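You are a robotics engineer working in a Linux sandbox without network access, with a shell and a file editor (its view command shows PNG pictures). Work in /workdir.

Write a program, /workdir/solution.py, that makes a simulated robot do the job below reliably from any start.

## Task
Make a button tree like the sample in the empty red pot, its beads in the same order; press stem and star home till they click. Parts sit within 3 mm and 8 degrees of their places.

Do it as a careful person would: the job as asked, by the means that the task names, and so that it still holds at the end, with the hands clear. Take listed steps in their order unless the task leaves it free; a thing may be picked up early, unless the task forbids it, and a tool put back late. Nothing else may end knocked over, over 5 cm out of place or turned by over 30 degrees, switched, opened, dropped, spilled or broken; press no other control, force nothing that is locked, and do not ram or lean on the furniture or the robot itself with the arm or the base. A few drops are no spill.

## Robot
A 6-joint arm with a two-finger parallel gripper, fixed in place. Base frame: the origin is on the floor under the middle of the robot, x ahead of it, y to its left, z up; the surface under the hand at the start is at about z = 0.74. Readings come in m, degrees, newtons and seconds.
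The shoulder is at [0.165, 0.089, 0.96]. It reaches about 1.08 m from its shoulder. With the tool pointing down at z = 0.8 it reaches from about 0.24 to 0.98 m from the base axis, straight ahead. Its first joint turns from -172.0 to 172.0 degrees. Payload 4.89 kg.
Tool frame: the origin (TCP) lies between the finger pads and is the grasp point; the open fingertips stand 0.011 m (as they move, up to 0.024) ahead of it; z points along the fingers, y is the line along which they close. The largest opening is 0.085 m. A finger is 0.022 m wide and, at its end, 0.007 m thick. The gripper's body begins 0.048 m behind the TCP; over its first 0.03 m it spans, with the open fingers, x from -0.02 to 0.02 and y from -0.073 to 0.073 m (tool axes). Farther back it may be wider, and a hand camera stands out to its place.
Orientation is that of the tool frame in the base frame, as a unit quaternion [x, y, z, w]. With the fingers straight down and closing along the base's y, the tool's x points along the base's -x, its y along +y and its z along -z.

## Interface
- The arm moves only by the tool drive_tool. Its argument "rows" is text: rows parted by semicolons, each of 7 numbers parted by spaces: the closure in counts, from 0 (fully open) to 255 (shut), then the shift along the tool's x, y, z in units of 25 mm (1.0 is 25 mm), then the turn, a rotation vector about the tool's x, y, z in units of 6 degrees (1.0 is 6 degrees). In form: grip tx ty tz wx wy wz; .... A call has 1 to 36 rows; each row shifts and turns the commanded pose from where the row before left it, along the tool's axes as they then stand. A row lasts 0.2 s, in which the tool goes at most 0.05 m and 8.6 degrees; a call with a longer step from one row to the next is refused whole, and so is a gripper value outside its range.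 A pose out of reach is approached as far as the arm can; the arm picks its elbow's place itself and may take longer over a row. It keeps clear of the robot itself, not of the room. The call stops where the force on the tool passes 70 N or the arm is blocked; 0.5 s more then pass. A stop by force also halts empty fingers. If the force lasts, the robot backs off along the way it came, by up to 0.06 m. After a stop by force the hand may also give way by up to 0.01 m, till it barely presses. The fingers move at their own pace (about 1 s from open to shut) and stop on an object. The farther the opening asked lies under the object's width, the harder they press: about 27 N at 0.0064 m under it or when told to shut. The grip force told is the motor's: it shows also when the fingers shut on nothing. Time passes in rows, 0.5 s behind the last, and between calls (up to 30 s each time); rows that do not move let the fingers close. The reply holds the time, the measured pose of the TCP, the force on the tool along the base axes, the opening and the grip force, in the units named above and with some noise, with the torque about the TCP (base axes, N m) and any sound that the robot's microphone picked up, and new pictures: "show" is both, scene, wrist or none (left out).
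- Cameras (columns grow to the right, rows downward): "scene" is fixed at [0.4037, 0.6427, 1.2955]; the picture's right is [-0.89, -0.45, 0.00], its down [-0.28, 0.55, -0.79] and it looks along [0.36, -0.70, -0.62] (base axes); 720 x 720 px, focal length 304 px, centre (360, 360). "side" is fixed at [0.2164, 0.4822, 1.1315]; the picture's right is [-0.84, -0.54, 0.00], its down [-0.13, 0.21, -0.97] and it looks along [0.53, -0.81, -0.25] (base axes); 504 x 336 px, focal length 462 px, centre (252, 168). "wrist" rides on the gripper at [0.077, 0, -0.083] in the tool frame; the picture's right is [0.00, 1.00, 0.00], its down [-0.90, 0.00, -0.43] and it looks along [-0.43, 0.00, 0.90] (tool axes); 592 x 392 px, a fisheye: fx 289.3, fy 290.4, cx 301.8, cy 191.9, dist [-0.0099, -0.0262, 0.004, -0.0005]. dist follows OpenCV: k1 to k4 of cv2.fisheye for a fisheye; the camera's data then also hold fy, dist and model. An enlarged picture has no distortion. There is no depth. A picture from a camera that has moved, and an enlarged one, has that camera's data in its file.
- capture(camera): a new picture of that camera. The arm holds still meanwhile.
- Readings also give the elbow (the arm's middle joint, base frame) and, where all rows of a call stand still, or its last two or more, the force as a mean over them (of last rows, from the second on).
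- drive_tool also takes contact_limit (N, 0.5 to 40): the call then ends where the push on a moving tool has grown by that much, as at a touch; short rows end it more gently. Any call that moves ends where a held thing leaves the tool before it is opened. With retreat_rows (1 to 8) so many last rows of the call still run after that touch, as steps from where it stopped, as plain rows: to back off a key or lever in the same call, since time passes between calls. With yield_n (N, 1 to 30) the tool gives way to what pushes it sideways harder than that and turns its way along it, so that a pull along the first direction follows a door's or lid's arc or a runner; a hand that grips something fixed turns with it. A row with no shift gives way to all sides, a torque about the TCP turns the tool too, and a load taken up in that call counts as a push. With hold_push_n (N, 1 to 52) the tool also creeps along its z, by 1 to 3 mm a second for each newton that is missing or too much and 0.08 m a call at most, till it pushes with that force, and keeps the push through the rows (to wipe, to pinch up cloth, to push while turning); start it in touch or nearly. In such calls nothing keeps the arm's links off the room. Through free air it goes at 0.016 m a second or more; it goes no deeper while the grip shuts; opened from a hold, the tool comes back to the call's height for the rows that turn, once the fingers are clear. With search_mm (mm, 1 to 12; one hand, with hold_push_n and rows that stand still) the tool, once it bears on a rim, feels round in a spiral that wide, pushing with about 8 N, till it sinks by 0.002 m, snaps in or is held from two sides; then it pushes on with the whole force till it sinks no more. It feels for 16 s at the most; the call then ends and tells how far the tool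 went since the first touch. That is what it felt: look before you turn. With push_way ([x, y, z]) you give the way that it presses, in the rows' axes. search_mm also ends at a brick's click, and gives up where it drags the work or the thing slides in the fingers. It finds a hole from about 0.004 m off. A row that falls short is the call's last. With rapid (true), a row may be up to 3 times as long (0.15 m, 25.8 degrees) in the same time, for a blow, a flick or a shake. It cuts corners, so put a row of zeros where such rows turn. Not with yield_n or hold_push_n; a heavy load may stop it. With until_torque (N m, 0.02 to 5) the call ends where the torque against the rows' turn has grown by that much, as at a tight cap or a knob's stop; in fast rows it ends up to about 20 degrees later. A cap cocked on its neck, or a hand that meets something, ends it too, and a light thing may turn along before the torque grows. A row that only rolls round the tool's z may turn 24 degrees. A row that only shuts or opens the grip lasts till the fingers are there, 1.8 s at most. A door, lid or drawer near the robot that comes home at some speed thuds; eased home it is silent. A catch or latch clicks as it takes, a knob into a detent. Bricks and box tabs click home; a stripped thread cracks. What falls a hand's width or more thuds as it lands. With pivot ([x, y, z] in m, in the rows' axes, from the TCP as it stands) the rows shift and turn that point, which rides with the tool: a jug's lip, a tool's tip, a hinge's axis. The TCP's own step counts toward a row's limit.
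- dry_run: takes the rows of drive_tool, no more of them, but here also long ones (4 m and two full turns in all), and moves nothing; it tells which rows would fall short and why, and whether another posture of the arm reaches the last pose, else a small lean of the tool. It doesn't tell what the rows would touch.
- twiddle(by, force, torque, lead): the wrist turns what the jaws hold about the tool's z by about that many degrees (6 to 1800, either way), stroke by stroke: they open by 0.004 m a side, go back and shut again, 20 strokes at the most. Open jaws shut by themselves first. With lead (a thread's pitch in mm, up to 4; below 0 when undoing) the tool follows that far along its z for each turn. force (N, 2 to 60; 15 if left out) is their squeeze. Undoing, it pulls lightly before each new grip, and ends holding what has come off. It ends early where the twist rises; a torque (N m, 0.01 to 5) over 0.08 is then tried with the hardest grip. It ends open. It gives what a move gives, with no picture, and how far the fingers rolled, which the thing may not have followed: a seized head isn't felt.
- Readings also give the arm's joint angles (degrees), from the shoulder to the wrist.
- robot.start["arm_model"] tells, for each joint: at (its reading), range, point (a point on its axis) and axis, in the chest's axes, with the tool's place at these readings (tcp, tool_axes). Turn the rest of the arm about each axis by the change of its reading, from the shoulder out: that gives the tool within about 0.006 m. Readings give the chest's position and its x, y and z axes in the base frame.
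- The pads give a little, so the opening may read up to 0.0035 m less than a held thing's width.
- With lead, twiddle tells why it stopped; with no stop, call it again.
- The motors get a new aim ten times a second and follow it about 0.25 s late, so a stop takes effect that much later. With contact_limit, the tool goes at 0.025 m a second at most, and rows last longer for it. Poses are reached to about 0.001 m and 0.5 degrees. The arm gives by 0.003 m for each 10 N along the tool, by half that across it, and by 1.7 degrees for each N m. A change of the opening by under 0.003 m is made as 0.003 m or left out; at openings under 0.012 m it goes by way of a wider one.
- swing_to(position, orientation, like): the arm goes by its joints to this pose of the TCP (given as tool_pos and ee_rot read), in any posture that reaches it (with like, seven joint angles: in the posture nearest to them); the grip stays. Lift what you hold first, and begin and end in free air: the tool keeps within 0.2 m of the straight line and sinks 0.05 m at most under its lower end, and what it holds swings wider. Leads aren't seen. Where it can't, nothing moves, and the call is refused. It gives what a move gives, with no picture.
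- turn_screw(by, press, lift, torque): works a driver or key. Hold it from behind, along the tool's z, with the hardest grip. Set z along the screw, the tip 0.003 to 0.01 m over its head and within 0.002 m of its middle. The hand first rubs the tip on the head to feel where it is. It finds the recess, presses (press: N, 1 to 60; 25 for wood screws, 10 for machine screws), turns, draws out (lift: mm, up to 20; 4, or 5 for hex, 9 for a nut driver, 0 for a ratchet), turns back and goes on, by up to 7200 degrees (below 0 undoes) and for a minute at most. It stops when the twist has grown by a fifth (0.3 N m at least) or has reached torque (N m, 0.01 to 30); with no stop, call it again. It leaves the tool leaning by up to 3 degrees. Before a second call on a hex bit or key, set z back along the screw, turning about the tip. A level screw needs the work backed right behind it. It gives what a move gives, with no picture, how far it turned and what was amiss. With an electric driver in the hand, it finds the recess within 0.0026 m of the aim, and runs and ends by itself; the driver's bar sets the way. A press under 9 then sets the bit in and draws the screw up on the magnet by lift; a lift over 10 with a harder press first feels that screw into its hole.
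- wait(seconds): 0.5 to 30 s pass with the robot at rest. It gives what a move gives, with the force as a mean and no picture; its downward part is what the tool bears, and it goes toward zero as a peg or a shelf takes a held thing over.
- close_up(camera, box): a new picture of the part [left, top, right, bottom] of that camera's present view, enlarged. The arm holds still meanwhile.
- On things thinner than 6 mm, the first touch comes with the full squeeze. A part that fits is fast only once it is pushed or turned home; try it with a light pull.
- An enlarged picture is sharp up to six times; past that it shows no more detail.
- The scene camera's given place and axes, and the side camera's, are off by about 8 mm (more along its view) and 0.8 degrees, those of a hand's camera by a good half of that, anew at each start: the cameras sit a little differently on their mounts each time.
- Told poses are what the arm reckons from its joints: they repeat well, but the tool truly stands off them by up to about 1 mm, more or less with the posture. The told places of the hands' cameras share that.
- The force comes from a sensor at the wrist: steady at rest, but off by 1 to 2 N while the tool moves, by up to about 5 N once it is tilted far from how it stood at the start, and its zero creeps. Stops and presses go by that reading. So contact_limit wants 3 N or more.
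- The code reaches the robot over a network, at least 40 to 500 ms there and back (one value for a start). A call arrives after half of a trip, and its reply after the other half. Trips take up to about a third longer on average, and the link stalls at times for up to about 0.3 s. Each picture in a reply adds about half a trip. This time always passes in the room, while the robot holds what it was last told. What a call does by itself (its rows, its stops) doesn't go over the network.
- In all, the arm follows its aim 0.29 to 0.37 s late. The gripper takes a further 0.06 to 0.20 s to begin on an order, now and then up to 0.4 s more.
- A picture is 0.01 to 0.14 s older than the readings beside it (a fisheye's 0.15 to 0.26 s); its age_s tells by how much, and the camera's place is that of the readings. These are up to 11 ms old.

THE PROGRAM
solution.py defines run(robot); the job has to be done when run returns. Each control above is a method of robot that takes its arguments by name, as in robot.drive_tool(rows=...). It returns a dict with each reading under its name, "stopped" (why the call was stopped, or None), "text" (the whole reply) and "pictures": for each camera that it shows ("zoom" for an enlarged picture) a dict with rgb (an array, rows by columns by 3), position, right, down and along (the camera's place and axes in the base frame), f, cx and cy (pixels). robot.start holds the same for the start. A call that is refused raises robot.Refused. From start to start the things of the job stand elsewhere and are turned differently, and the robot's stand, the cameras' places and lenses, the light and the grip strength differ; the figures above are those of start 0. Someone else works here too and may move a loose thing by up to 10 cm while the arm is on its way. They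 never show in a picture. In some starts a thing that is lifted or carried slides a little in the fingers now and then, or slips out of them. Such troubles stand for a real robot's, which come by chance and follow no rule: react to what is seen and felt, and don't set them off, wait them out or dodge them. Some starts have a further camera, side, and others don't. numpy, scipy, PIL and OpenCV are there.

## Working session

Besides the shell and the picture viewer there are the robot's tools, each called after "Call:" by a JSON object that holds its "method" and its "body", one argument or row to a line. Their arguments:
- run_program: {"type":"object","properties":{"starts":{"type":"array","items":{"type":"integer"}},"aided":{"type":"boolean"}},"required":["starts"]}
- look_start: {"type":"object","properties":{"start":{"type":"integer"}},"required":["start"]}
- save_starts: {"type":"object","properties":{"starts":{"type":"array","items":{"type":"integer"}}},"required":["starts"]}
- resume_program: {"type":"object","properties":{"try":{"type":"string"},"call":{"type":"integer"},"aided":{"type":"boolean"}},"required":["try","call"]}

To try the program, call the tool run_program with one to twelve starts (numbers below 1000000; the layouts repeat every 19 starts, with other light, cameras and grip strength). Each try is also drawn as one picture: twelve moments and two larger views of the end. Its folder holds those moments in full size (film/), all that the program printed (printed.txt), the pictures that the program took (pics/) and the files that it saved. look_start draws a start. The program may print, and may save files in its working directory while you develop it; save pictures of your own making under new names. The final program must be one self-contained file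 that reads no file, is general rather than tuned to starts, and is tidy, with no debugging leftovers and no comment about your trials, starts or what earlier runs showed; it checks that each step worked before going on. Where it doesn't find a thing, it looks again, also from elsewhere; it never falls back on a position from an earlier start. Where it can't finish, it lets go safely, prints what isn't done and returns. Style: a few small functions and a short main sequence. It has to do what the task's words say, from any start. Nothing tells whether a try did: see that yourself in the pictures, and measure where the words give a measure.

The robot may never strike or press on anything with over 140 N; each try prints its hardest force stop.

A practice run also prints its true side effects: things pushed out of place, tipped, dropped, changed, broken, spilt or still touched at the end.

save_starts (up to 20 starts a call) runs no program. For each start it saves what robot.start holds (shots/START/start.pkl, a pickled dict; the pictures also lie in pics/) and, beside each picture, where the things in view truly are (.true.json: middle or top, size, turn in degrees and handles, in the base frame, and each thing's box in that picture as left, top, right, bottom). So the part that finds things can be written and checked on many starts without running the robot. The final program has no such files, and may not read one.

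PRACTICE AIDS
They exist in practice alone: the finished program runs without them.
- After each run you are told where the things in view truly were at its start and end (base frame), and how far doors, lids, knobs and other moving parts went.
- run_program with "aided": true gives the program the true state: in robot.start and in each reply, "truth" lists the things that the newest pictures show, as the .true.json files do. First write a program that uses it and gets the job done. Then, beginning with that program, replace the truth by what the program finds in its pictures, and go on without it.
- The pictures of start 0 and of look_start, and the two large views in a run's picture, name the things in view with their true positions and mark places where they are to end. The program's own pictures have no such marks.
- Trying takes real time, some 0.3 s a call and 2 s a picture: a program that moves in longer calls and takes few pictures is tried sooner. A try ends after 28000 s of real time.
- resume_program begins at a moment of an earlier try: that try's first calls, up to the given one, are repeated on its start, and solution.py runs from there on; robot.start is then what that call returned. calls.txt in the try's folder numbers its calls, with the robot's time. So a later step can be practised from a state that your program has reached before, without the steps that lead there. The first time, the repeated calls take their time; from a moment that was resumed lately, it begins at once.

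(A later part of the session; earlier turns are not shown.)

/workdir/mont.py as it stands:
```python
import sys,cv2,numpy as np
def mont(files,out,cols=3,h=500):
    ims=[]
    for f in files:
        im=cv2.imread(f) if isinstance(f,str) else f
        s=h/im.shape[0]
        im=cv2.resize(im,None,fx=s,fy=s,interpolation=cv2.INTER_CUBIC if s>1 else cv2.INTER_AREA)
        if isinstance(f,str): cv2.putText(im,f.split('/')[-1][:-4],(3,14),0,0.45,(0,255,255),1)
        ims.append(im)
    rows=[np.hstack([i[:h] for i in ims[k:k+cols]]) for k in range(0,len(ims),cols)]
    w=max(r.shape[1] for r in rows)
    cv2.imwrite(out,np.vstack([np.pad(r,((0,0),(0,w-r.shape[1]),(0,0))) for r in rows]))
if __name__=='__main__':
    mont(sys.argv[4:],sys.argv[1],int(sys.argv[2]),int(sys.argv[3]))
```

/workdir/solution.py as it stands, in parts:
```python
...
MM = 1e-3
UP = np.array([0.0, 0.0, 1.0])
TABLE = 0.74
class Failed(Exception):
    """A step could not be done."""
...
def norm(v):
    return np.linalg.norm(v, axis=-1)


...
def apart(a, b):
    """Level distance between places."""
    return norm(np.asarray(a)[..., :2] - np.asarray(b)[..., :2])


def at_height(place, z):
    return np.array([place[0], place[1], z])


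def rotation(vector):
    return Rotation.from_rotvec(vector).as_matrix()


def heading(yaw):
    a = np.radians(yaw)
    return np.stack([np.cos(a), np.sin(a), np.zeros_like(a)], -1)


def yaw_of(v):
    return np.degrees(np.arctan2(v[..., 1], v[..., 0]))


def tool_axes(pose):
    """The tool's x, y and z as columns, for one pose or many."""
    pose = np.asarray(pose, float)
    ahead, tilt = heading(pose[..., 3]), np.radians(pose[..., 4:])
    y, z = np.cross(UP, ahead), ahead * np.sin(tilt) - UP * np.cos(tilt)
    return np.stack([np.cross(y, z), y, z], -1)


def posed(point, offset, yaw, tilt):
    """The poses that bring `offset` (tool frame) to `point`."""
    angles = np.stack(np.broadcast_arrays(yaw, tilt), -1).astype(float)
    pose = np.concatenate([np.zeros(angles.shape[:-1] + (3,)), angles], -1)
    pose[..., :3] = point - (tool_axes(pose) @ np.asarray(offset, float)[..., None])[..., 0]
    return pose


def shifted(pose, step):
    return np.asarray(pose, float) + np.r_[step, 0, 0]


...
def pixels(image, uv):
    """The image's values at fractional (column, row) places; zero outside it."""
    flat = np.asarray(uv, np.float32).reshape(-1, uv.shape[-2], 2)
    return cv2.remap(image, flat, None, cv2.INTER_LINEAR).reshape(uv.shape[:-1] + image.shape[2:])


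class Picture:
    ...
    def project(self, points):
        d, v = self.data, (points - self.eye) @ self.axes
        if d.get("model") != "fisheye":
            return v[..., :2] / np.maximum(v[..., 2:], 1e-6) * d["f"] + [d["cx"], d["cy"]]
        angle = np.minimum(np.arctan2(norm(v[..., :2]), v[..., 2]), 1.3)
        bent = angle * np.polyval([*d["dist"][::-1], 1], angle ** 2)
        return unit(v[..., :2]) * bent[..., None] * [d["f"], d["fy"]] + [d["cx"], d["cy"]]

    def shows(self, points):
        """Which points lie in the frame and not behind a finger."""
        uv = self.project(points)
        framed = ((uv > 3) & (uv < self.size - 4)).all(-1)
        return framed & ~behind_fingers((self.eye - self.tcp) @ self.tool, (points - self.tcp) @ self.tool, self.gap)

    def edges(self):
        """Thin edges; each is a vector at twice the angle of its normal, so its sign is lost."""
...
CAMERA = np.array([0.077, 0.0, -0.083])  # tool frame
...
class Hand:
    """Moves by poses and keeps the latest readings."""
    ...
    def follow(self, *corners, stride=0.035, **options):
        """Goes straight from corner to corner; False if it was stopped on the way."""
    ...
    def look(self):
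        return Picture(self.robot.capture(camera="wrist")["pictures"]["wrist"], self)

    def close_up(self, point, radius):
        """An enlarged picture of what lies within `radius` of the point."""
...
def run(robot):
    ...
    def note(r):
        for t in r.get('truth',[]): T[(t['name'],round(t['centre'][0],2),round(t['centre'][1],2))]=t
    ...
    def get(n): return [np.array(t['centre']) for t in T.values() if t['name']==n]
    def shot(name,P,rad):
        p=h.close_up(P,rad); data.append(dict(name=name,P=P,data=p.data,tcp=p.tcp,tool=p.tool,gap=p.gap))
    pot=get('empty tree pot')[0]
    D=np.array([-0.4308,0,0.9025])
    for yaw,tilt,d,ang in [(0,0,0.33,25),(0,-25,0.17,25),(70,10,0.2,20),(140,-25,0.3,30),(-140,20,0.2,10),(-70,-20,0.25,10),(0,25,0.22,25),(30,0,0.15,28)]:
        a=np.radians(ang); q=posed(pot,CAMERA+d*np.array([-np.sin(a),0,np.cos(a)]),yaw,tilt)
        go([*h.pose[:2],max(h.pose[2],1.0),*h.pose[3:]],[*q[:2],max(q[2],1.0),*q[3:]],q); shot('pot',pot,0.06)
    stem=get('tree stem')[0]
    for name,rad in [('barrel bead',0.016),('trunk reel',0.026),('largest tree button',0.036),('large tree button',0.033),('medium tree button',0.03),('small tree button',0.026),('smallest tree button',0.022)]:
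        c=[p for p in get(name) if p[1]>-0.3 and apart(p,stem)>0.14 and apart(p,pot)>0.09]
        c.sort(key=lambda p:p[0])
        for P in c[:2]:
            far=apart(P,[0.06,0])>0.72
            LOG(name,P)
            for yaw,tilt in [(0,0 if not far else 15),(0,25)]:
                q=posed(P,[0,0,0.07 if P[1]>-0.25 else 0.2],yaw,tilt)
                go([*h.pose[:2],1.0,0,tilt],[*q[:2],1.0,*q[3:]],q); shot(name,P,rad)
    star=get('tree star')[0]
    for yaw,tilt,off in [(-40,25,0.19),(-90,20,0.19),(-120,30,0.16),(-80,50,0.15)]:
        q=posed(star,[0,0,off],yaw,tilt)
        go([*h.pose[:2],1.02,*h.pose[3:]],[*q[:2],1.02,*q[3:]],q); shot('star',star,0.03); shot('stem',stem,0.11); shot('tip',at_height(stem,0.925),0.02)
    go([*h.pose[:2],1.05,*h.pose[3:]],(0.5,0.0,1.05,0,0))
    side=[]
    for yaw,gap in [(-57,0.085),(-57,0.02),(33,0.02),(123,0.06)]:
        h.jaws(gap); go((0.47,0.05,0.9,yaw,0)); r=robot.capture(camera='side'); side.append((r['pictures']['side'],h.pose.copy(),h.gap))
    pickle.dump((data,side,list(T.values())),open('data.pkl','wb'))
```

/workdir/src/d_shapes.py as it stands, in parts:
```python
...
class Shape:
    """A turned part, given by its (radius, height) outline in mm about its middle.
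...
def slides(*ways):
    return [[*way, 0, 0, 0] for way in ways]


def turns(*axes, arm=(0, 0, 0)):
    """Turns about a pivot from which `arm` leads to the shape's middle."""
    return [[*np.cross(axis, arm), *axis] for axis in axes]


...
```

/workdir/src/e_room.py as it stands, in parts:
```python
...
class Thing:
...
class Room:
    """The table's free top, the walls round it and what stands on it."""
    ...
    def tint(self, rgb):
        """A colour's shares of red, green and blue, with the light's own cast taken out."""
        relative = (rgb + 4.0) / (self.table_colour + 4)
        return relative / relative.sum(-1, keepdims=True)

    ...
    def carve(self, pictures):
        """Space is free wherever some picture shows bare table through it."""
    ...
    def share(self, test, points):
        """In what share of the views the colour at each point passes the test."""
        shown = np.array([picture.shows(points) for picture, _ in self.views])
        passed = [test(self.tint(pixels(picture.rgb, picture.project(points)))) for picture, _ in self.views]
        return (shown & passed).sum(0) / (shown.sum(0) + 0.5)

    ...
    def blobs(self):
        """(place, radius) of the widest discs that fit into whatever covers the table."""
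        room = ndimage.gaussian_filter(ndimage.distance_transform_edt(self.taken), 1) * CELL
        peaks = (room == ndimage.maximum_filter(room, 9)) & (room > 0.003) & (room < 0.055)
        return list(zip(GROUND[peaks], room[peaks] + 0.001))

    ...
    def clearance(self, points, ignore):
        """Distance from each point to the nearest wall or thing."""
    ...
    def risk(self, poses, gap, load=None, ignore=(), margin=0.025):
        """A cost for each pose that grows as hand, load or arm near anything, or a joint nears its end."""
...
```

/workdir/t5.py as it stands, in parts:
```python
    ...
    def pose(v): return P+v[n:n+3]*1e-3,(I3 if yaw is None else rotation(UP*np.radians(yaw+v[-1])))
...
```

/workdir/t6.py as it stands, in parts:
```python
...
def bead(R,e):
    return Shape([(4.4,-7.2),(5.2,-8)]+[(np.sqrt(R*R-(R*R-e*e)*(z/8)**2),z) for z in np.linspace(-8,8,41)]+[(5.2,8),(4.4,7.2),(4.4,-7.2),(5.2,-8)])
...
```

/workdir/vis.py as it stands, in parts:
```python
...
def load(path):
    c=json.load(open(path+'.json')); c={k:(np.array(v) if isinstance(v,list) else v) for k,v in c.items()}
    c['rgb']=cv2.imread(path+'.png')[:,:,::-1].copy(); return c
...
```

```bash
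cd /workdir && cat > src/f_find.py <<'E'
# ---------------------------------------------------------------- finding things

UPRIGHT = np.eye(3)
GOOD = 0.3  # the share of a shape's edges that has to match
OVERVIEW = np.array([0.5, 0.0, 1.18, 0.0, 15.0])
YAWS, TILTS = (a.ravel() for a in np.meshgrid(np.arange(-170, 171, 10.0), np.arange(-40, 61, 5.0)))
RING = heading(np.arange(0, 360, 30.0))
COLUMN = np.linspace(0, 1, 10)[:, None] * UP

# What the tall things look like from afar: colours, and where they are from the thing's foot.
RED_RIM = is_red, 0.0425 * RING + 0.046 * UP
EMPTY_POT_MARKS = RED_RIM, (is_pale, 0.02 * RING + 0.046 * UP)
SAMPLE_MARKS = RED_RIM, (is_green, 0.075 * UP + 0.1 * COLUMN)
STEM_MARKS = (is_wood, 0.11 * UP + 0.075 * COLUMN),
STAR_MARKS = (is_gold, 0.035 * UP + 0.025 * COLUMN),


def level(size):
    return slides((size, 0, 0), (0, size, 0))


def go(hand, room, goal):
    """Travels round whatever is in the way."""
    arrived = hand.follow(*room.way(hand.pose, goal, hand.gap, hand.load))
    check_hold(hand)
    if not arrived or norm(hand.pose[:3] - goal[:3]) > 0.005:
        raise Failed(f"the arm was held up ({hand.stopped})")


def check_hold(hand):
    if hand.load and (hand.gap < 0.003 or "left the tool" in str(hand.stopped)):
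        name, hand.load = hand.load.name, None
        raise Failed(f"the {name} slipped out")


def cheapest(options, costs, what):
    if costs.min() >= BLOCKED:
        raise Failed(f"the arm has no room to {what}")
    return options[np.argmin(costs)]


def face(hand, room, point, distance, yaw=0.0, tilt=0.0, side=15.0):
    """Brings the camera to that distance from the point, as nearly as it can with this yaw and tilt."""
    sight = np.array([-np.sin(np.radians(side)), 0, np.cos(np.radians(side))])
    poses = posed(point, CAMERA + distance * sight, YAWS, TILTS)
    lines = point - (tool_axes(poses) @ sight)[:, None] * np.linspace(0.08, distance, 20)[:, None]
    costs = room.risk(poses, hand.gap, hand.load, margin=0.04) + 20 * (room.clearance(lines, ()).min(1) < 0.008)
    go(hand, room, cheapest(poses, costs + ((YAWS - yaw) / 40) ** 2 + ((TILTS - tilt) / 8) ** 2, "look"))


def survey(hand, room, turn=0.0):
    """Maps the table anew from five places."""
    go(hand, room, OVERVIEW)
    pictures = [hand.look()]
    for way in heading(turn + np.array([140.0, 220, 320, 40])):
        face(hand, room, room.middle + 0.18 * way, 0.48, yaw=-turn, tilt=-10)
        pictures.append(hand.look())
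    room.carve(pictures)


def likeliest(room, marks, others=()):
    """The three spots on the table that best show the marks."""
    spots = GROUND[room.taken]
    scores = np.prod([room.share(test, spots[:, None] + offsets).mean(1) for test, offsets in marks], 0)
    taken = [other.place for other in others]
    for _ in range(3):
        for place in taken:
            scores[apart(spots, place) < 0.06] = 0
        if scores.max() > 0.08:
            taken = [spots[scores > 0.93 * scores.max()]]
            taken = [taken[0][apart(taken[0], spots[np.argmax(scores)]) < 0.03].mean(0)]
            yield taken[0]


def search(hand, room, what, finder):
    """Runs the finder on the map, and on new maps from other sides till it has a result."""
    for turn in (None, 35.0, -35.0):
        if turn:
            survey(hand, room, turn)
        found = finder()
        if found:
            return found
    raise Failed(f"{what} cannot be found")


def find_pot(hand, room, name, marks, others=()):
    for spot in likeliest(room, marks, others):
        place = spot + POT.half * UP
        face(hand, room, place, 0.42, tilt=10)
        place, _, match = fit(hand.close_up(place, 0.085), POT, place, UPRIGHT, level(0.012) + slides(UP * 0.002))
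        if match > GOOD:
            return Thing(name, POT, at_height(place, TABLE + POT.half), UPRIGHT)


def calibrate(hand, room, pot):
    """Finds how the camera sits on the hand from views of the pot, and with that the pot's place."""
    pictures, sightings = [], []
    for yaw, tilt, distance, side in ((0, 0, 0.33, 25), (0, 25, 0.22, 25), (-70, -20, 0.27, 8), (-130, 15, 0.22, 10),
                                      (0, -25, 0.17, 25), (70, 10, 0.2, 20), (130, -20, 0.3, 30)):
        face(hand, room, pot.place, distance, yaw, tilt, side)
        picture = hand.close_up(pot.place, 0.07)
        place, _, match = fit(picture, POT, pot.place, UPRIGHT, slides(*UPRIGHT * 0.007))
        if match > 1.3 * GOOD:
            pictures.append(picture)
            sightings.append((place - picture.eye) @ picture.axes)

    def misfit(guess):
        for picture in pictures:
            picture.place(guess[:6])
        seen = np.array([(guess[6:] - picture.eye) @ picture.axes for picture in pictures]).reshape(-1, 3)
        off = (seen - np.reshape(sightings, (-1, 3))) / [0.3 * MM, 0.3 * MM, 0.5 * MM]
        return np.r_[off.ravel(), guess[:3] / (5 * MM), guess[3:6] / 0.01, (guess[8] - TABLE - POT.half) / MM]

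    result = least_squares(misfit, np.r_[hand.camera_error, pot.place])
    if len(pictures) < 6 or abs(result.fun[:-7]).max() > 4:
        raise Failed("the views of the pot do not agree")
    hand.camera_error, pot.place = result.x[:6], at_height(result.x[6:], TABLE + POT.half)
    for picture, _ in room.views:
        picture.place(hand.camera_error)
    room.carve([picture for picture, _ in room.views])


def bead_colour(room, picture, middle, heights):
    """The colour of a bead's near side at these heights above its middle."""
    ways = heading(yaw_of(picture.eye - middle) + np.linspace(-40, 40, 9))
    points = np.vstack([middle + np.sqrt(0.01 ** 2 - z ** 2) * ways + z * UP for z in heights])
    return room.tint(np.median(pixels(picture.rgb, picture.project(points)), 0))


def identify(hand, room, spot, radius, shapes):
    """The one of the shapes that stands at the spot, if any."""
    shapes = [shape for shape in shapes if -0.008 < shape.radius - radius < 0.009]
    if shapes:
        face(hand, room, spot, 0.33, tilt=5)
        picture = hand.close_up(spot + 0.008 * UP, radius + 0.025)
        fits = [(*fit(picture, shape, spot + shape.half * UP, UPRIGHT, level(0.005)), shape) for shape in shapes]
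        place, axes, match, shape = max(fits, key=lambda result: result[2])
        if match > GOOD:
            name = "bead" if shape is BEAD else "reel" if shape is REEL else "button"
            return Thing(name, shape, place, axes, bead_colour(room, picture, place, (0.002, 0.004, 0.006)))


def gather(hand, room, wanted, near):
    """Finds loose parts of the wanted shapes, trying the nearest spots first."""
    wanted, found = list(wanted), []

    def finder():
        for spot, radius in sorted(room.blobs(), key=lambda blob: apart(blob[0], near)):
            known = any(apart(spot, thing.place) < thing.shape.radius + 0.005 for thing in room.things)
            thing = not known and apart(spot, near) < 0.55 and identify(hand, room, spot, radius, set(wanted))
            if thing:
                room.note(thing)
                wanted.remove(thing.shape)
                found.append(thing)
        return not wanted

    search(hand, room, "a part", finder)
    return found


def find_stem(hand, room, others=()):
    for spot in likeliest(room, STEM_MARKS, others):
        place = spot + (0.006 + STEM.half) * UP
        face(hand, room, place, 0.4, tilt=20)
        place, _, match = fit(hand.close_up(place, 0.09), STEM, place, UPRIGHT, level(0.006),
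                              keep=lambda points: points[:, 2] > TABLE + 0.06)
        if match > GOOD:
            return Thing("stem", STEM, place, UPRIGHT)


def find_star(hand, room):
    for spot in likeliest(room, STAR_MARKS):
        place = spot + (0.026 + STAR.half) * UP
        face(hand, room, place, 0.33, tilt=15)
        picture, freedom = hand.close_up(place, 0.04), level(0.004) + turns(UP * 0.2)
        fits = [fit(picture, STAR, place, rotation(UP * turn), freedom) for turn in np.arange(6) * np.pi / 6]
        place, axes, match = max(fits, key=lambda result: result[2])
        if match > GOOD:
            return Thing("star", STAR, place, axes)


LAYERS = [REEL] + [shape for disc in BUTTONS for shape in (disc, BEAD)]
SEATS = TABLE + 2 * POT.half + np.cumsum([2 * shape.half for shape in LAYERS]) - [shape.half for shape in LAYERS]


def read_tree(hand, room, pot, yaw):
    """Looks at a whole tree from the side: its beads' colours from the bottom up, if all buttons sit right."""
    middle = at_height(pot.place, SEATS[4])
    face(hand, room, middle, 0.3, yaw, tilt=55)
    picture, colours = hand.close_up(middle, 0.11), []
    for shape, seat in zip(LAYERS[1::2], SEATS[1::2]):
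        place, _, match = fit(picture, shape, at_height(middle, seat), UPRIGHT, level(0.002) + slides(UP * 0.002),
                              keep=lambda points: apart(points, middle) > shape.radius - 0.004)
        if match < GOOD or abs(place[2] - seat) > 0.003:
            return None
        colours.append(bead_colour(room, picture, place + (shape.half + BEAD.half) * UP, (-0.004, -0.003, -0.002)))
    return colours


def in_sample_order(hand, room, sample, beads):
    for yaw in yaw_of(sample.place - SHOULDER) + np.array([0, -30, 30]):
        colours = read_tree(hand, room, sample, yaw)
        if colours:
            unlike = norm(np.array(colours)[:, None] - [bead.colour for bead in beads])
            return [beads[k] for k in linear_sum_assignment(unlike ** 2)[1]]
    raise Failed("the sample cannot be read")


E
cat > hooks.py <<'E'

# ======== development hooks
import pickle, time, traceback, os
np.set_printoptions(precision=4,suppress=True,linewidth=170)
_S=dict(t=0,truth={},n=0,hand=None)
def LOG(*a):
    with open('log.txt','a') as f: f.write('%6.1f '%_S['t']+' '.join(str(x) for x in a)+'\n')
def _name(sh):
    for k,v in globals().items():
        if v is sh: return k
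    return 'B%d'%round(sh.radius*2000) if sh in BUTTONS else '?'
_TN={'POT':'pot','STEM':'tree stem','STAR':'tree star','BEAD':'barrel bead','REEL':'trunk reel'}
_read=Hand.read
def read(self,r):
    _read(self,r); _S['t']=r['time_s']; _S['hand']=self
    if r['stopped'] or r.get('heard'): LOG('  stop:',r['stopped'],'heard',r.get('heard'),'F',self.force,'pose',self.pose,'gap',self.gap)
Hand.read=read
class _Spy:
    def __init__(s,r): s.r=r; s.start=r.start; s.Refused=r.Refused
    def __getattr__(s,k):
        def f(**kw):
            out=getattr(s.r,k)(**kw); _S['calls']=_S.get('calls',0)+1
            if out.get('truth'): _S['truth']=out['truth']
            return out
        return f
_fit=fit
def fit(picture,shape,place,axes,freedom,keep=None):
    p,R,m=_fit(picture,shape,place,axes,freedom,keep); _S['n']+=1; nm=_name(shape); tr=''
    c=[t for t in _S['truth'] if _TN.get(nm,'tree button') in t['name']]
    if c:
        t=min(c,key=lambda t:norm(p-t['centre'])); tr='ERR %s tilt %s'%(((p-t['centre'])*1e3).round(1),t['tilt'])
    LOG('  fit#%d %s m=%.2f at %s moved %s ax %s'%(_S['n'],nm,m,p,((p-place)*1e3).round(1),np.degrees(R[:2,2]).round(1)),tr)
    im=picture.rgb[:,:,::-1].copy(); pts,_=shape.edges((picture.eye-p)@R); P=p+pts@R.T
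    P=P[picture.shows(P)&(keep(P) if keep else True)]
    for u,v in picture.project(P): cv2.circle(im,(int(u*16),int(v*16)),10,(255,255,0),-1,cv2.LINE_AA,4)
    cv2.putText(im,'#%d %s %.2f'%(_S['n'],nm,m),(5,25),0,0.8,(0,0,255),2)
    cv2.imwrite('fit%03d.jpg'%_S['n'],im,[1,80])
    _S.setdefault('fits',[]).append(dict(n=_S['n'],shape=nm,place=place,axes=axes,freedom=freedom,out=(p,R,m),tcp=picture.tcp,tool=picture.tool,gap=picture.gap,err=_S['hand'].camera_error,call=_S['calls'],data={k:v for k,v in picture.data.items() if k!='rgb'}))
    return p,R,m
def _wrap(name):
    f=globals()[name]
    def g(*a,**k):
        LOG(name,*[(x.name,x.place) if isinstance(x,Thing) else x for x in a if not isinstance(x,(Hand,Room,Picture,tuple,list,Shape,set)) and not callable(x) and np.size(x)<8],'call',_S.get('calls'))
        try: out=f(*a,**k)
        except Failed as e: LOG('!!!',name,'Failed:',e); raise
        if name in('read_tree',): LOG('   ->',None if out is None else np.round(out,2).tolist())
        if name=='identify' and out: LOG('   ->',out.name,out.colour.round(2))
        if name=='calibrate': LOG('   ->',a[0].camera_error*1e3,a[2].place)
        if name=='survey': LOG('   ->',a[1].low,a[1].high,a[1].middle); _S['room']=a[1]
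        return out
    globals()[name]=g
for _n in 'go survey calibrate identify read_tree pick plant_stem thread crown find_again check_tree lower press_home press_from_top set_down straighten'.split():
    if _n in globals(): _wrap(_n)
_run=run
def run(robot):
    t=time.process_time()
    try: _run(_Spy(robot))
    except Exception: LOG(traceback.format_exc()); raise
    finally:
        LOG('END cpu',round(time.process_time()-t),'calls',_S.get('calls')); pickle.dump(_S.get('fits'),open('fits.pkl','wb'))
E
cat > x2.py <<'E'
def run(robot):
    hand=Hand(robot)
    hand.follow(shifted(hand.pose,UP*(OVERVIEW[2]-hand.pose[2])),OVERVIEW)
    room=Room(hand.look())
    survey(hand,room)
    sample=search(hand,room,'sample',lambda:find_pot(hand,room,'sample',SAMPLE_MARKS)); room.note(sample)
    room.note(Thing('sample tree',Shape([(0,-100),(30,-100),(30,100),(0,100)]),at_height(sample.place,0.88),UPRIGHT))
    stem=search(hand,room,'stem',lambda:find_stem(hand,room)); room.note(stem)
    pot=search(hand,room,'pot',lambda:find_pot(hand,room,'pot',EMPTY_POT_MARKS,[sample])); room.note(pot)
    calibrate(hand,room,pot)
    star=search(hand,room,'star',lambda:find_star(hand,room)); room.note(star)
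    parts=gather(hand,room,LAYERS,room.middle)
    beads=in_sample_order(hand,room,sample,[p for p in parts if p.shape is BEAD])
    LOG([b.colour.round(2) for b in beads])
    pickle.dump(dict(views=[dict(data=p.data,tcp=p.tcp,tool=p.tool,gap=p.gap) for p,_ in room.views],err=hand.camera_error,things=[(t.name,_name(t.shape),t.place,t.axes) for t in room.things]),open('room.pkl','wb'))
E
cat > mk.sh <<'E'
#!/bin/bash
cd /workdir; cat src/[a-z]_*.py "$@" > solution.py; python3 -c "import ast;ast.parse(open('solution.py').read())"; wc -l solution.py
E
chmod +x mk.sh; ./mk.sh x2.py hooks.py
```

```text
842 solution.py
```

Call:
{"method": "run_program", "body": {
  "starts": [21,27],
  "aided": true
}}

```text
start 21: the program ran to its end; ended at 142 s after 58 calls; force stops 0; side effects: none; picture: runs/009_start21/film.png
truly, at the start (base frame, m): empty tree pot middle [0.825, -0.311, 0.763], turned 112.0 degrees; trunk reel middle [0.713, -0.087, 0.753], turned -24.0 degrees; largest tree button middle [0.888, -0.047, 0.745], turned 69.0 degrees; barrel bead middle [0.88, -0.188, 0.748], turned -22.0 degrees; large tree button middle [0.497, -0.404, 0.745], turned -73.0 degrees; barrel bead middle [0.661, -0.345, 0.748], turned -23.0 degrees; medium tree button middle [0.576, -0.24, 0.745], turned 103.0 degrees; barrel bead middle [0.839, -0.201, 0.748], turned -143.0 degrees; small tree button middle [0.702, -0.192, 0.744], turned 15.0 degrees; barrel bead middle [0.482, -0.198, 0.748], turned -34.0 degrees; smallest tree button middle [0.652, -0.532, 0.744], turned -26.0 degrees; barrel bead middle [0.782, -0.162, 0.748], turned 46.0 degrees; tree stem middle [0.809, -0.459, 0.839], turned -104.0 degrees; tree star middle [0.758, -0.447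, 0.786], turned -104.0 degrees
truly, at the end (base frame, m): empty tree pot middle [0.825, -0.311, 0.763], turned 112.0 degrees; trunk reel middle [0.713, -0.087, 0.753], turned -24.0 degrees; largest tree button middle [0.888, -0.047, 0.745], turned 69.0 degrees; barrel bead middle [0.88, -0.188, 0.748], turned -22.0 degrees; large tree button middle [0.497, -0.404, 0.745], turned -73.0 degrees; barrel bead middle [0.661, -0.345, 0.748], turned -23.0 degrees; medium tree button middle [0.576, -0.24, 0.745], turned 103.0 degrees; barrel bead middle [0.839, -0.201, 0.748], turned -143.0 degrees; small tree button middle [0.702, -0.192, 0.744], turned 15.0 degrees; barrel bead middle [0.482, -0.198, 0.748], turned -34.0 degrees; smallest tree button middle [0.652, -0.532, 0.744], turned -26.0 degrees; barrel bead middle [0.782, -0.162, 0.748], turned 46.0 degrees; tree stem middle [0.809, -0.459, 0.839], turned -104.0 degrees; tree star middle [0.758, -0.447, 0.786], turned -104.0 degrees; sample button tree middle [0.991, -0.25, 0.859], turned -96.0 degrees; bead tin middle [0.995, -0.097, 0.759], turned -90.0 degrees

start 27: the program ran to its end; ended at 154 s after 60 calls; force stops 0; side effects: none; picture: runs/009_start27/film.png
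truly, at the start (base frame, m): empty tree pot middle [0.831, -0.002, 0.763], turned -127.0 degrees; trunk reel middle [0.699, -0.049, 0.753], turned 177.0 degrees; largest tree button middle [0.432, -0.216, 0.745], turned 166.0 degrees; barrel bead middle [0.593, 0.011, 0.748], turned -174.0 degrees; large tree button middle [0.564, -0.192, 0.745], turned -43.0 degrees; barrel bead middle [0.554, 0.059, 0.748], turned -104.0 degrees; medium tree button middle [0.564, -0.094, 0.745], turned 167.0 degrees; barrel bead middle [0.649, -0.131, 0.748], turned 86.0 degrees; small tree button middle [0.903, -0.34, 0.744], turned -92.0 degrees; barrel bead middle [0.646, -0.084, 0.748], turned -12.0 degrees; smallest tree button middle [0.67, -0.302, 0.744], turned -128.0 degrees; barrel bead middle [0.68, 0.078, 0.748], turned 39.0 degrees; tree stem middle [0.846, -0.174, 0.839], turned -108.0 degrees; tree star middle [0.796, -0.157, 0.786], turned -108.0 degrees; stem holder middle [0.821, -0.166, 0.757], turned -108.0 degrees; large turntable middle [0.66, 0.218, 0.757], turned -65.0 degrees
truly, at the end (base frame, m): empty tree pot middle [0.831, -0.002, 0.763], turned -127.0 degrees; trunk reel middle [0.699, -0.049, 0.753], turned 177.0 degrees; largest tree button middle [0.432, -0.216, 0.745], turned 166.0 degrees; barrel bead middle [0.593, 0.011, 0.748], turned -174.0 degrees; large tree button middle [0.564, -0.192, 0.745], turned -43.0 degrees; barrel bead middle [0.554, 0.059, 0.748], turned -104.0 degrees; medium tree button middle [0.564, -0.094, 0.745], turned 167.0 degrees; barrel bead middle [0.649, -0.131, 0.748], turned 86.0 degrees; small tree button middle [0.903, -0.34, 0.744], turned -92.0 degrees; barrel bead middle [0.646, -0.084, 0.748],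 turned -12.0 degrees; smallest tree button middle [0.67, -0.302, 0.744], turned -128.0 degrees; barrel bead middle [0.68, 0.078, 0.748], turned 39.0 degrees; tree stem middle [0.846, -0.174, 0.839], turned -108.0 degrees; tree star middle [0.796, -0.157, 0.786], turned -108.0 degrees; stem holder middle [0.821, -0.166, 0.757], turned -108.0 degrees; sample button tree middle [0.957, -0.136, 0.859], turned -74.0 degrees
```

```bash
cd /workdir && grep -v ' go ' runs/009_start21/log.txt | sed -E 's/ at \[[^]]*\]//; s/ +/ /g' | cut -c1-200; grep -v ' go ' runs/009_start27/log.txt | sed -E 's/ at \[[^]]*\]//; s/ +/ /g; s/moved.*ax \[[^]]*\]//' | grep -v identify | cut -c1-150 | tail -42; python3 mont.py v/a.png 10 196 runs/009_start21/fit0*.jpg
```

```text
 5.3 survey call 2
 23.7 -> [ 0.3 -0.5425] [1.085 0.6 ] [ 0.6938 -0.18 0.74 ]
 29.5 fit#1 POT m=0.60 moved [ 5.3 -0.4 -1.6] ax [0. 0.] ERR [165.3 58.1 -1.6] tilt 0
 34.7 fit#2 STEM m=0.39 moved [-7.7 2.2 0. ] ax [0. 0.] ERR [-11.1 -1. 0. ] tilt 0
 40.2 fit#3 POT m=0.89 moved [ 3.1 1.1 -1.8] ax [0. 0.] ERR [ 0.6 -1.7 -1.8] tilt 0
 40.2 calibrate ('pot', array([ 0.8256, -0.3127, 0.763 ])) call 18
 44.2 fit#4 POT m=0.82 moved [-1.3 -0.3 -1.3] ax [0. 0.] ERR [-0.8 -2. -1.3] tilt 0
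 47.7 fit#5 POT m=0.84 moved [-1.2 0.3 -1.6] ax [0. 0.] ERR [-0.6 -1.4 -1.6] tilt 0
 53.8 fit#6 POT m=0.80 moved [-1. 1.3 -2. ] ax [0. 0.] ERR [-0.4 -0.4 -2. ] tilt 0
 57.2 fit#7 POT m=0.87 moved [-1.1 0.6 -1.8] ax [0. 0.] ERR [-0.5 -1.1 -1.8] tilt 0
 63.9 fit#8 POT m=0.73 moved [-1.9 0.1 -1.2] ax [0. 0.] ERR [-1.4 -1.6 -1.2] tilt 0
 68.2 fit#9 POT m=0.87 moved [-0.9 0. -1.9] ax [0. 0.] ERR [-0.3 -1.7 -1.9] tilt 0
 72.7 fit#10 POT m=0.84 moved [-0.3 -0.3 -1.3] ax [0. 0.] ERR [ 0.3 -2. -1.3] tilt 0
 72.7 -> [-1.1166 -0.5614 -1.5774 -4.2253 2.5001 1.2799] [ 0.8246 -0.3124 0.763 ]
 80.5 fit#11 STAR m=0.11 moved [ 3.7 11.9 0. ] ax [0. 0.] ERR [ 0. 13.9 -0.1] tilt 0
 80.5 fit#12 STAR m=0.09 moved [2.7 1.8 0. ] ax [0. 0.] ERR [-0.9 3.8 -0.1] tilt 0
 80.5 fit#13 STAR m=0.65 moved [ 3.2 -3.1 0. ] ax [0. 0.] ERR [-0.4 -1.1 -0.1] tilt 0
 80.5 fit#14 STAR m=0.65 moved [ 3.2 -3.1 0. ] ax [0. 0.] ERR [-0.4 -1.1 -0.1] tilt 0
 80.5 fit#15 STAR m=0.11 moved [ 3.1 -7.5 0. ] ax [0. 0.] ERR [-0.5 -5.5 -0.1] tilt 0
 80.5 fit#16 STAR m=0.11 moved [ 0.2 -6.5 0. ] ax [0. 0.] ERR [-3.4 -4.5 -0.1] tilt 0
 80.5 identify [ 0.7 -0.195 0.74 ] 0.017924395953896395 call 34
 85.8 fit#17 B50 m=0.37 moved [1.6 1.4 0. ] ax [0. 0.] ERR [-0.4 -1.6 0.5] tilt 0
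 85.8 fit#18 B29 m=0.45 moved [1.6 1.2 0. ] ax [0. 0.] ERR [-0.4 -1.8 0.5] tilt 0
 85.8 fit#19 BEAD m=0.54 moved [-1. 1.3 0. ] ax [0. 0.] ERR [-83. -31.7 0. ] tilt 0
 85.8 fit#20 B43 m=0.47 moved [1.7 1.3 0. ] ax [0. 0.] ERR [-0.3 -1.7 0.5] tilt 0
 85.8 fit#21 REEL m=0.45 moved [-3.4 -0. 0. ] ax [0. 0.] ERR [ -16.4 -108. 0. ] tilt 0
 85.8 fit#22 B36 m=0.81 moved [1.6 1.3 0. ] ax [0. 0.] ERR [-0.4 -1.7 0.5] tilt 0
 85.8 -> button [0.21 0.58 0.22]
 85.8 identify [ 0.78 -0.165 0.74 ] 0.011748654196011173 call 36
 90.5 fit#23 B29 m=0.31 moved [3.6 1.8 0. ] ax [0. 0.] ERR [81.6 28.8 0.5] tilt 0
 90.5 fit#24 BEAD m=0.76 moved [1. 1.8 0. ] ax [0. 0.] ERR [-1. -1.2 0. ] tilt 0
 90.5 fit#25 REEL m=0.20 moved [-2.3 2.3 0. ] ax [0. 0.] ERR [ 64.7 -75.7 0. ] tilt 0
 90.5 -> bead [0.46 0.21 0.33]
 90.5 identify [ 0.71 -0.09 0.74] 0.014225084505976194 call 38
 94.5 fit#26 B29 m=0.23 moved [-0.9 1.6 0. ] ax [0. 0.] ERR [ 7.1 103.6 0.5] tilt 0
 94.5 fit#27 BEAD m=0.26 moved [5.7 2.1 0. ] ax [0. 0.] ERR [-66.3 74.1 0. ] tilt 0
 94.5 fit#28 B43 m=0.20 moved [8.8 2.1 0. ] ax [0. 0.] ERR [ 16.8 104.1 0.5] tilt 0
 94.5 fit#29 REEL m=0.71 moved [1.6 1.8 0. ] ax [0. 0.] ERR [-1.4 -1.2 0. ] tilt 0
 94.5 -> reel [0.39 0.33 0.28]
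 94.5 identify [ 0.575 -0.2425 0.74 ] 0.020395375053022663 call 40
 99.3 fit#30 B50 m=0.44 moved [-0.1 1.1 0. ] ax [0. 0.] ERR [-1.1 -1.4 -0.5] tilt 0
 99.3 fit#31 B29 m=0.31 moved [-0.2 1.2 0. ] ax [0. 0.] ERR [-1.2 -1.3 -0.5] tilt 0
 99.3 fit#32 B58 m=0.30 moved [-0.2 1.3 0. ] ax [0. 0.] ERR [-1.2 -1.2 -0.5] tilt 0
 99.3 fit#33 B43 m=0.81 moved [-0.2 1.2 0. ] ax [0. 0.] ERR [-1.2 -1.3 -0.5] tilt 0
 99.3 -> button [0.15 0.56 0.29]
 99.3 identify [ 0.8375 -0.205 0.74 ] 0.011597992296418575 call 42
 104.7 fit#34 B29 m=0.31 moved [3.6 2.2 0. ] ax [0. 0.] ERR [139.1 -10.8 0.5] tilt 0
 104.7 fit#35 BEAD m=0.78 moved [0.9 2. 0. ] ax [0. 0.] ERR [-0.6 -2. 0. ] tilt 0
 104.7 -> bead [0.11 0.21 0.68]
 104.7 identify [ 0.66 -0.3475 0.74 ] 0.009352979334292442 call 44
 109.2 fit#36 B29 m=0.25 moved [ 2.3 -0. 0. ] ax [0. 0.] ERR [ 86.3 -107.5 -0.5] tilt 0
 109.2 fit#37 BEAD m=0.76 moved [0.2 1.4 0. ] ax [0. 0.] ERR [-0.8 -1.1 0. ] tilt 0
 109.2 -> bead [0.34 0.32 0.34]
 109.2 identify [ 0.88 -0.19 0.74] 0.011766634331029775 call 46
 114.0 fit#38 B29 m=0.32 moved [2.5 0.8 0. ] ax [0. 0.] ERR [ -5.5 -142.2 -0.5] tilt 0
 114.0 fit#39 BEAD m=0.73 moved [-0.2 0.8 0. ] ax [0. 0.] ERR [-0.2 -1.2 0. ] tilt 0
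 114.0 -> bead [0.77 0.1 0.13]
 114.0 identify [ 0.48 -0.2 0.74] 0.011263911254221482 call 48
 119.6 fit#40 B29 m=0.34 moved [3.8 0.5 0. ] ax [0. 0.] ERR [-92.2 40.5 -0.5] tilt 0
 119.6 fit#41 BEAD m=0.77 moved [1. 0.5 0. ] ax [0. 0.] ERR [-1. -1.5 0. ] tilt 0
 119.6 -> bead [0.7 0.26 0.03]
 119.6 identify [ 0.8875 -0.05 0.74 ] 0.026690810652075073 call 50
 125.5 fit#42 B50 m=0.48 moved [0. 1.1 0. ] ax [0. 0.] ERR [-0.5 -1.9 -0.5] tilt 0
 125.5 fit#43 B58 m=0.79 moved [0.2 1.1 0. ] ax [0. 0.] ERR [-0.3 -1.9 -0.5] tilt 0
 125.5 -> button [0.18 0.54 0.29]
 125.5 identify [0.815 0.0775 0.74 ] 0.05271384699536739 call 52
 125.5 identify [ 0.495 -0.405 0.74 ] 0.024994509120260522 call 52
 131.9 fit#44 B50 m=0.76 moved [ 1.5 -0.2 0. ] ax [0. 0.] ERR [-0.5 -1.2 -0.5] tilt 0
 131.9 -> button [0.19 0.58 0.23]
 131.9 identify [ 0.78 -0.47 0.74] 0.04031692199304801 call 54
 131.9 identify [ 1.0025 -0.1 0.74 ] 0.03382884543696499 call 54
 131.9 identify [ 0.65 -0.525 0.74 ] 0.008153495523048462 call 54
 136.4 fit#45 B29 m=0.78 moved [ 1.1 -8.1 0. ] ax [0. 0.] ERR [-0.9 -1.1 0.5] tilt 0
 136.4 -> button [0.16 0.58 0.26]
 136.4 identify [ 0.985 -0.4 0.74 ] 0.03072271891392163 call 56
 136.4 identify [0.6 0.195 0.74 ] 0.01092667897496077 call 56
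 136.4 identify [0.7125 0.2425 0.74 ] 0.045271131541830545 call 56
 136.4 identify [0.6 0.2575 0.74 ] 0.011718052294992412 call 56
 136.4 identify [0.6 0.31 0.74] 0.014971152710380436 call 56
 136.4 read_tree ('sample', array([ 0.9903, -0.2529, 0.763 ])) -15.205402060757804 call 56
 141.7 fit#46 B58 m=0.64 moved [ 1.5 0.7 -0.4] ax [0. 0.] ERR [ 103.8 -205.2 71.1] tilt 0
 141.7 fit#47 B50 m=0.67 moved [ 0.9 0.6 -0. ] ax [0. 0.] ERR [ 103.2 -205.2 96.5] tilt 0
 141.7 fit#48 B43 m=0.65 moved [1. 0.7 0. ] ax [0. 0.] ERR [ 103.3 -205.1 121.5] tilt 0
 141.7 fit#49 B36 m=0.60 moved [ 2.5 0.2 -0.2] ax [0. 0.] ERR [ 104.8 -205.6 146.3] tilt 0
 141.7 fit#50 B29 m=0.56 moved [2.3 0.2 0.2] ax [0. 0.] ERR [ 104.6 -205.6 171.7] tilt 0
 141.7 -> [[0.79, 0.1, 0.11], [0.34, 0.33, 0.33], [0.09, 0.21, 0.7], [0.71, 0.26, 0.03], [0.48, 0.2, 0.32]]
 141.7 [array([0.77, 0.1 , 0.13]), array([0.34, 0.32, 0.34]), array([0.11, 0.21, 0.68]), array([0.7 , 0.26, 0.03]), array([0.46, 0.21, 0.33])]
 141.7 END cpu 24 calls 58
 94.7 fit#23 REEL m=0.30  ERR [ -35.2 -251.6 0. ] tilt 0
 94.7 fit#24 B36 m=0.46  ERR [ 0.3 -1.1 0.5] tilt 0
 94.7 -> button [0.17 0.57 0.26]
 99.9 fit#25 BEAD m=0.79  ERR [ 0. -0.7 0. ] tilt 0
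 99.9 fit#26 REEL m=0.20  ERR [-55.9 -36.5 0. ] tilt 0
 99.9 fit#27 B36 m=0.28  ERR [84.8 9.4 -0.5] tilt 0
 99.9 -> bead [0.64 0.28 0.08]
 104.1 fit#28 B43 m=0.18  ERR [141.4 44. -0.5] tilt 0
 104.1 fit#29 BEAD m=0.30  ERR [57. 34.6 0. ] tilt 0
 104.1 fit#30 REEL m=0.71  ERR [-0.3 -0.4 0. ] tilt 0
 104.1 fit#31 B36 m=0.29  ERR [139.7 44. -0.5] tilt 0
 104.1 -> reel [0.39 0.33 0.28]
 109.4 fit#32 B50 m=0.76  ERR [-0.1 -0.8 -0.5] tilt 0
 109.4 fit#33 B43 m=0.44  ERR [-0.2 -0.5 -0.5] tilt 0
 109.4 fit#34 B58 m=0.35  ERR [-0.2 -0.8 -0.5] tilt 0
 109.4 fit#35 B36 m=0.27  ERR [-0.1 -0.7 -0.5] tilt 0
 109.4 -> button [0.19 0.59 0.22]
 114.1 fit#36 B36 m=0.47  ERR [-0.4 -1.6 -0.5] tilt 0
 114.1 fit#37 B43 m=0.80  ERR [-0.4 -1.3 -0.5] tilt 0
 114.1 fit#38 B58 m=0.28  ERR [-0.4 -1.2 -0.5] tilt 0
 114.1 -> button [0.17 0.54 0.29]
 120.2 fit#39 B36 m=0.74  ERR [-0.3 -0.8 0.5] tilt 0
 120.2 fit#40 BEAD m=0.52  ERR [ 251.6 -206.3 0. ] tilt 0
 120.2 -> button [0.21 0.56 0.22]
 126.2 fit#41 BEAD m=0.66  ERR [-0.1 -1. 0. ] tilt 0
 126.2 -> bead [0.77 0.1 0.13]
 131.9 fit#42 B58 m=0.08  ERR [91.4 84.9 0.5] tilt 0
 137.2 fit#43 BEAD m=0.77  ERR [-0.6 -0.6 0. ] tilt 0
 137.2 -> bead [0.42 0.22 0.35]
 142.8 fit#44 B58 m=0.76  ERR [-0.4 -1.2 -0.5] tilt 0
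 142.8 -> button [0.2 0.52 0.28]
 148.0 fit#45 BEAD m=0.66  ERR [ 0.2 -1.7 0. ] tilt 0
 148.0 -> bead [0.31 0.32 0.36]
 148.0 read_tree ('sample', array([ 0.9562, -0.1373, 0.763 ])) -8.711104017318718 call 58
 153.0 fit#46 B58 m=0.63  ERR [ 56. 202.6 71. ] tilt 0
 153.0 fit#47 B50 m=0.64  ERR [ 55.2 202.6 96.7] tilt 0
 153.0 fit#48 B43 m=0.58  ERR [ 54.4 202.8 122. ] tilt 0
 153.0 fit#49 B36 m=0.52  ERR [ 55.2 202.6 147.1] tilt 0
 153.0 fit#50 B29 m=0.49  ERR [ 57.5 202.1 171.9] tilt 0
 153.0 -> [[0.84, 0.07, 0.09], [0.34, 0.33, 0.34], [0.09, 0.21, 0.7], [0.7, 0.27, 0.03], [0.47, 0.2, 0.33]]
 153.0 [array([0.77, 0.1 , 0.13]), array([0.31, 0.32, 0.36]), array([0.11, 0.21, 0.68]), array([0.64, 0.28, 0.08]), array([0.42, 0.22, 0.35])]
 153.0 END cpu 24 calls 60
```

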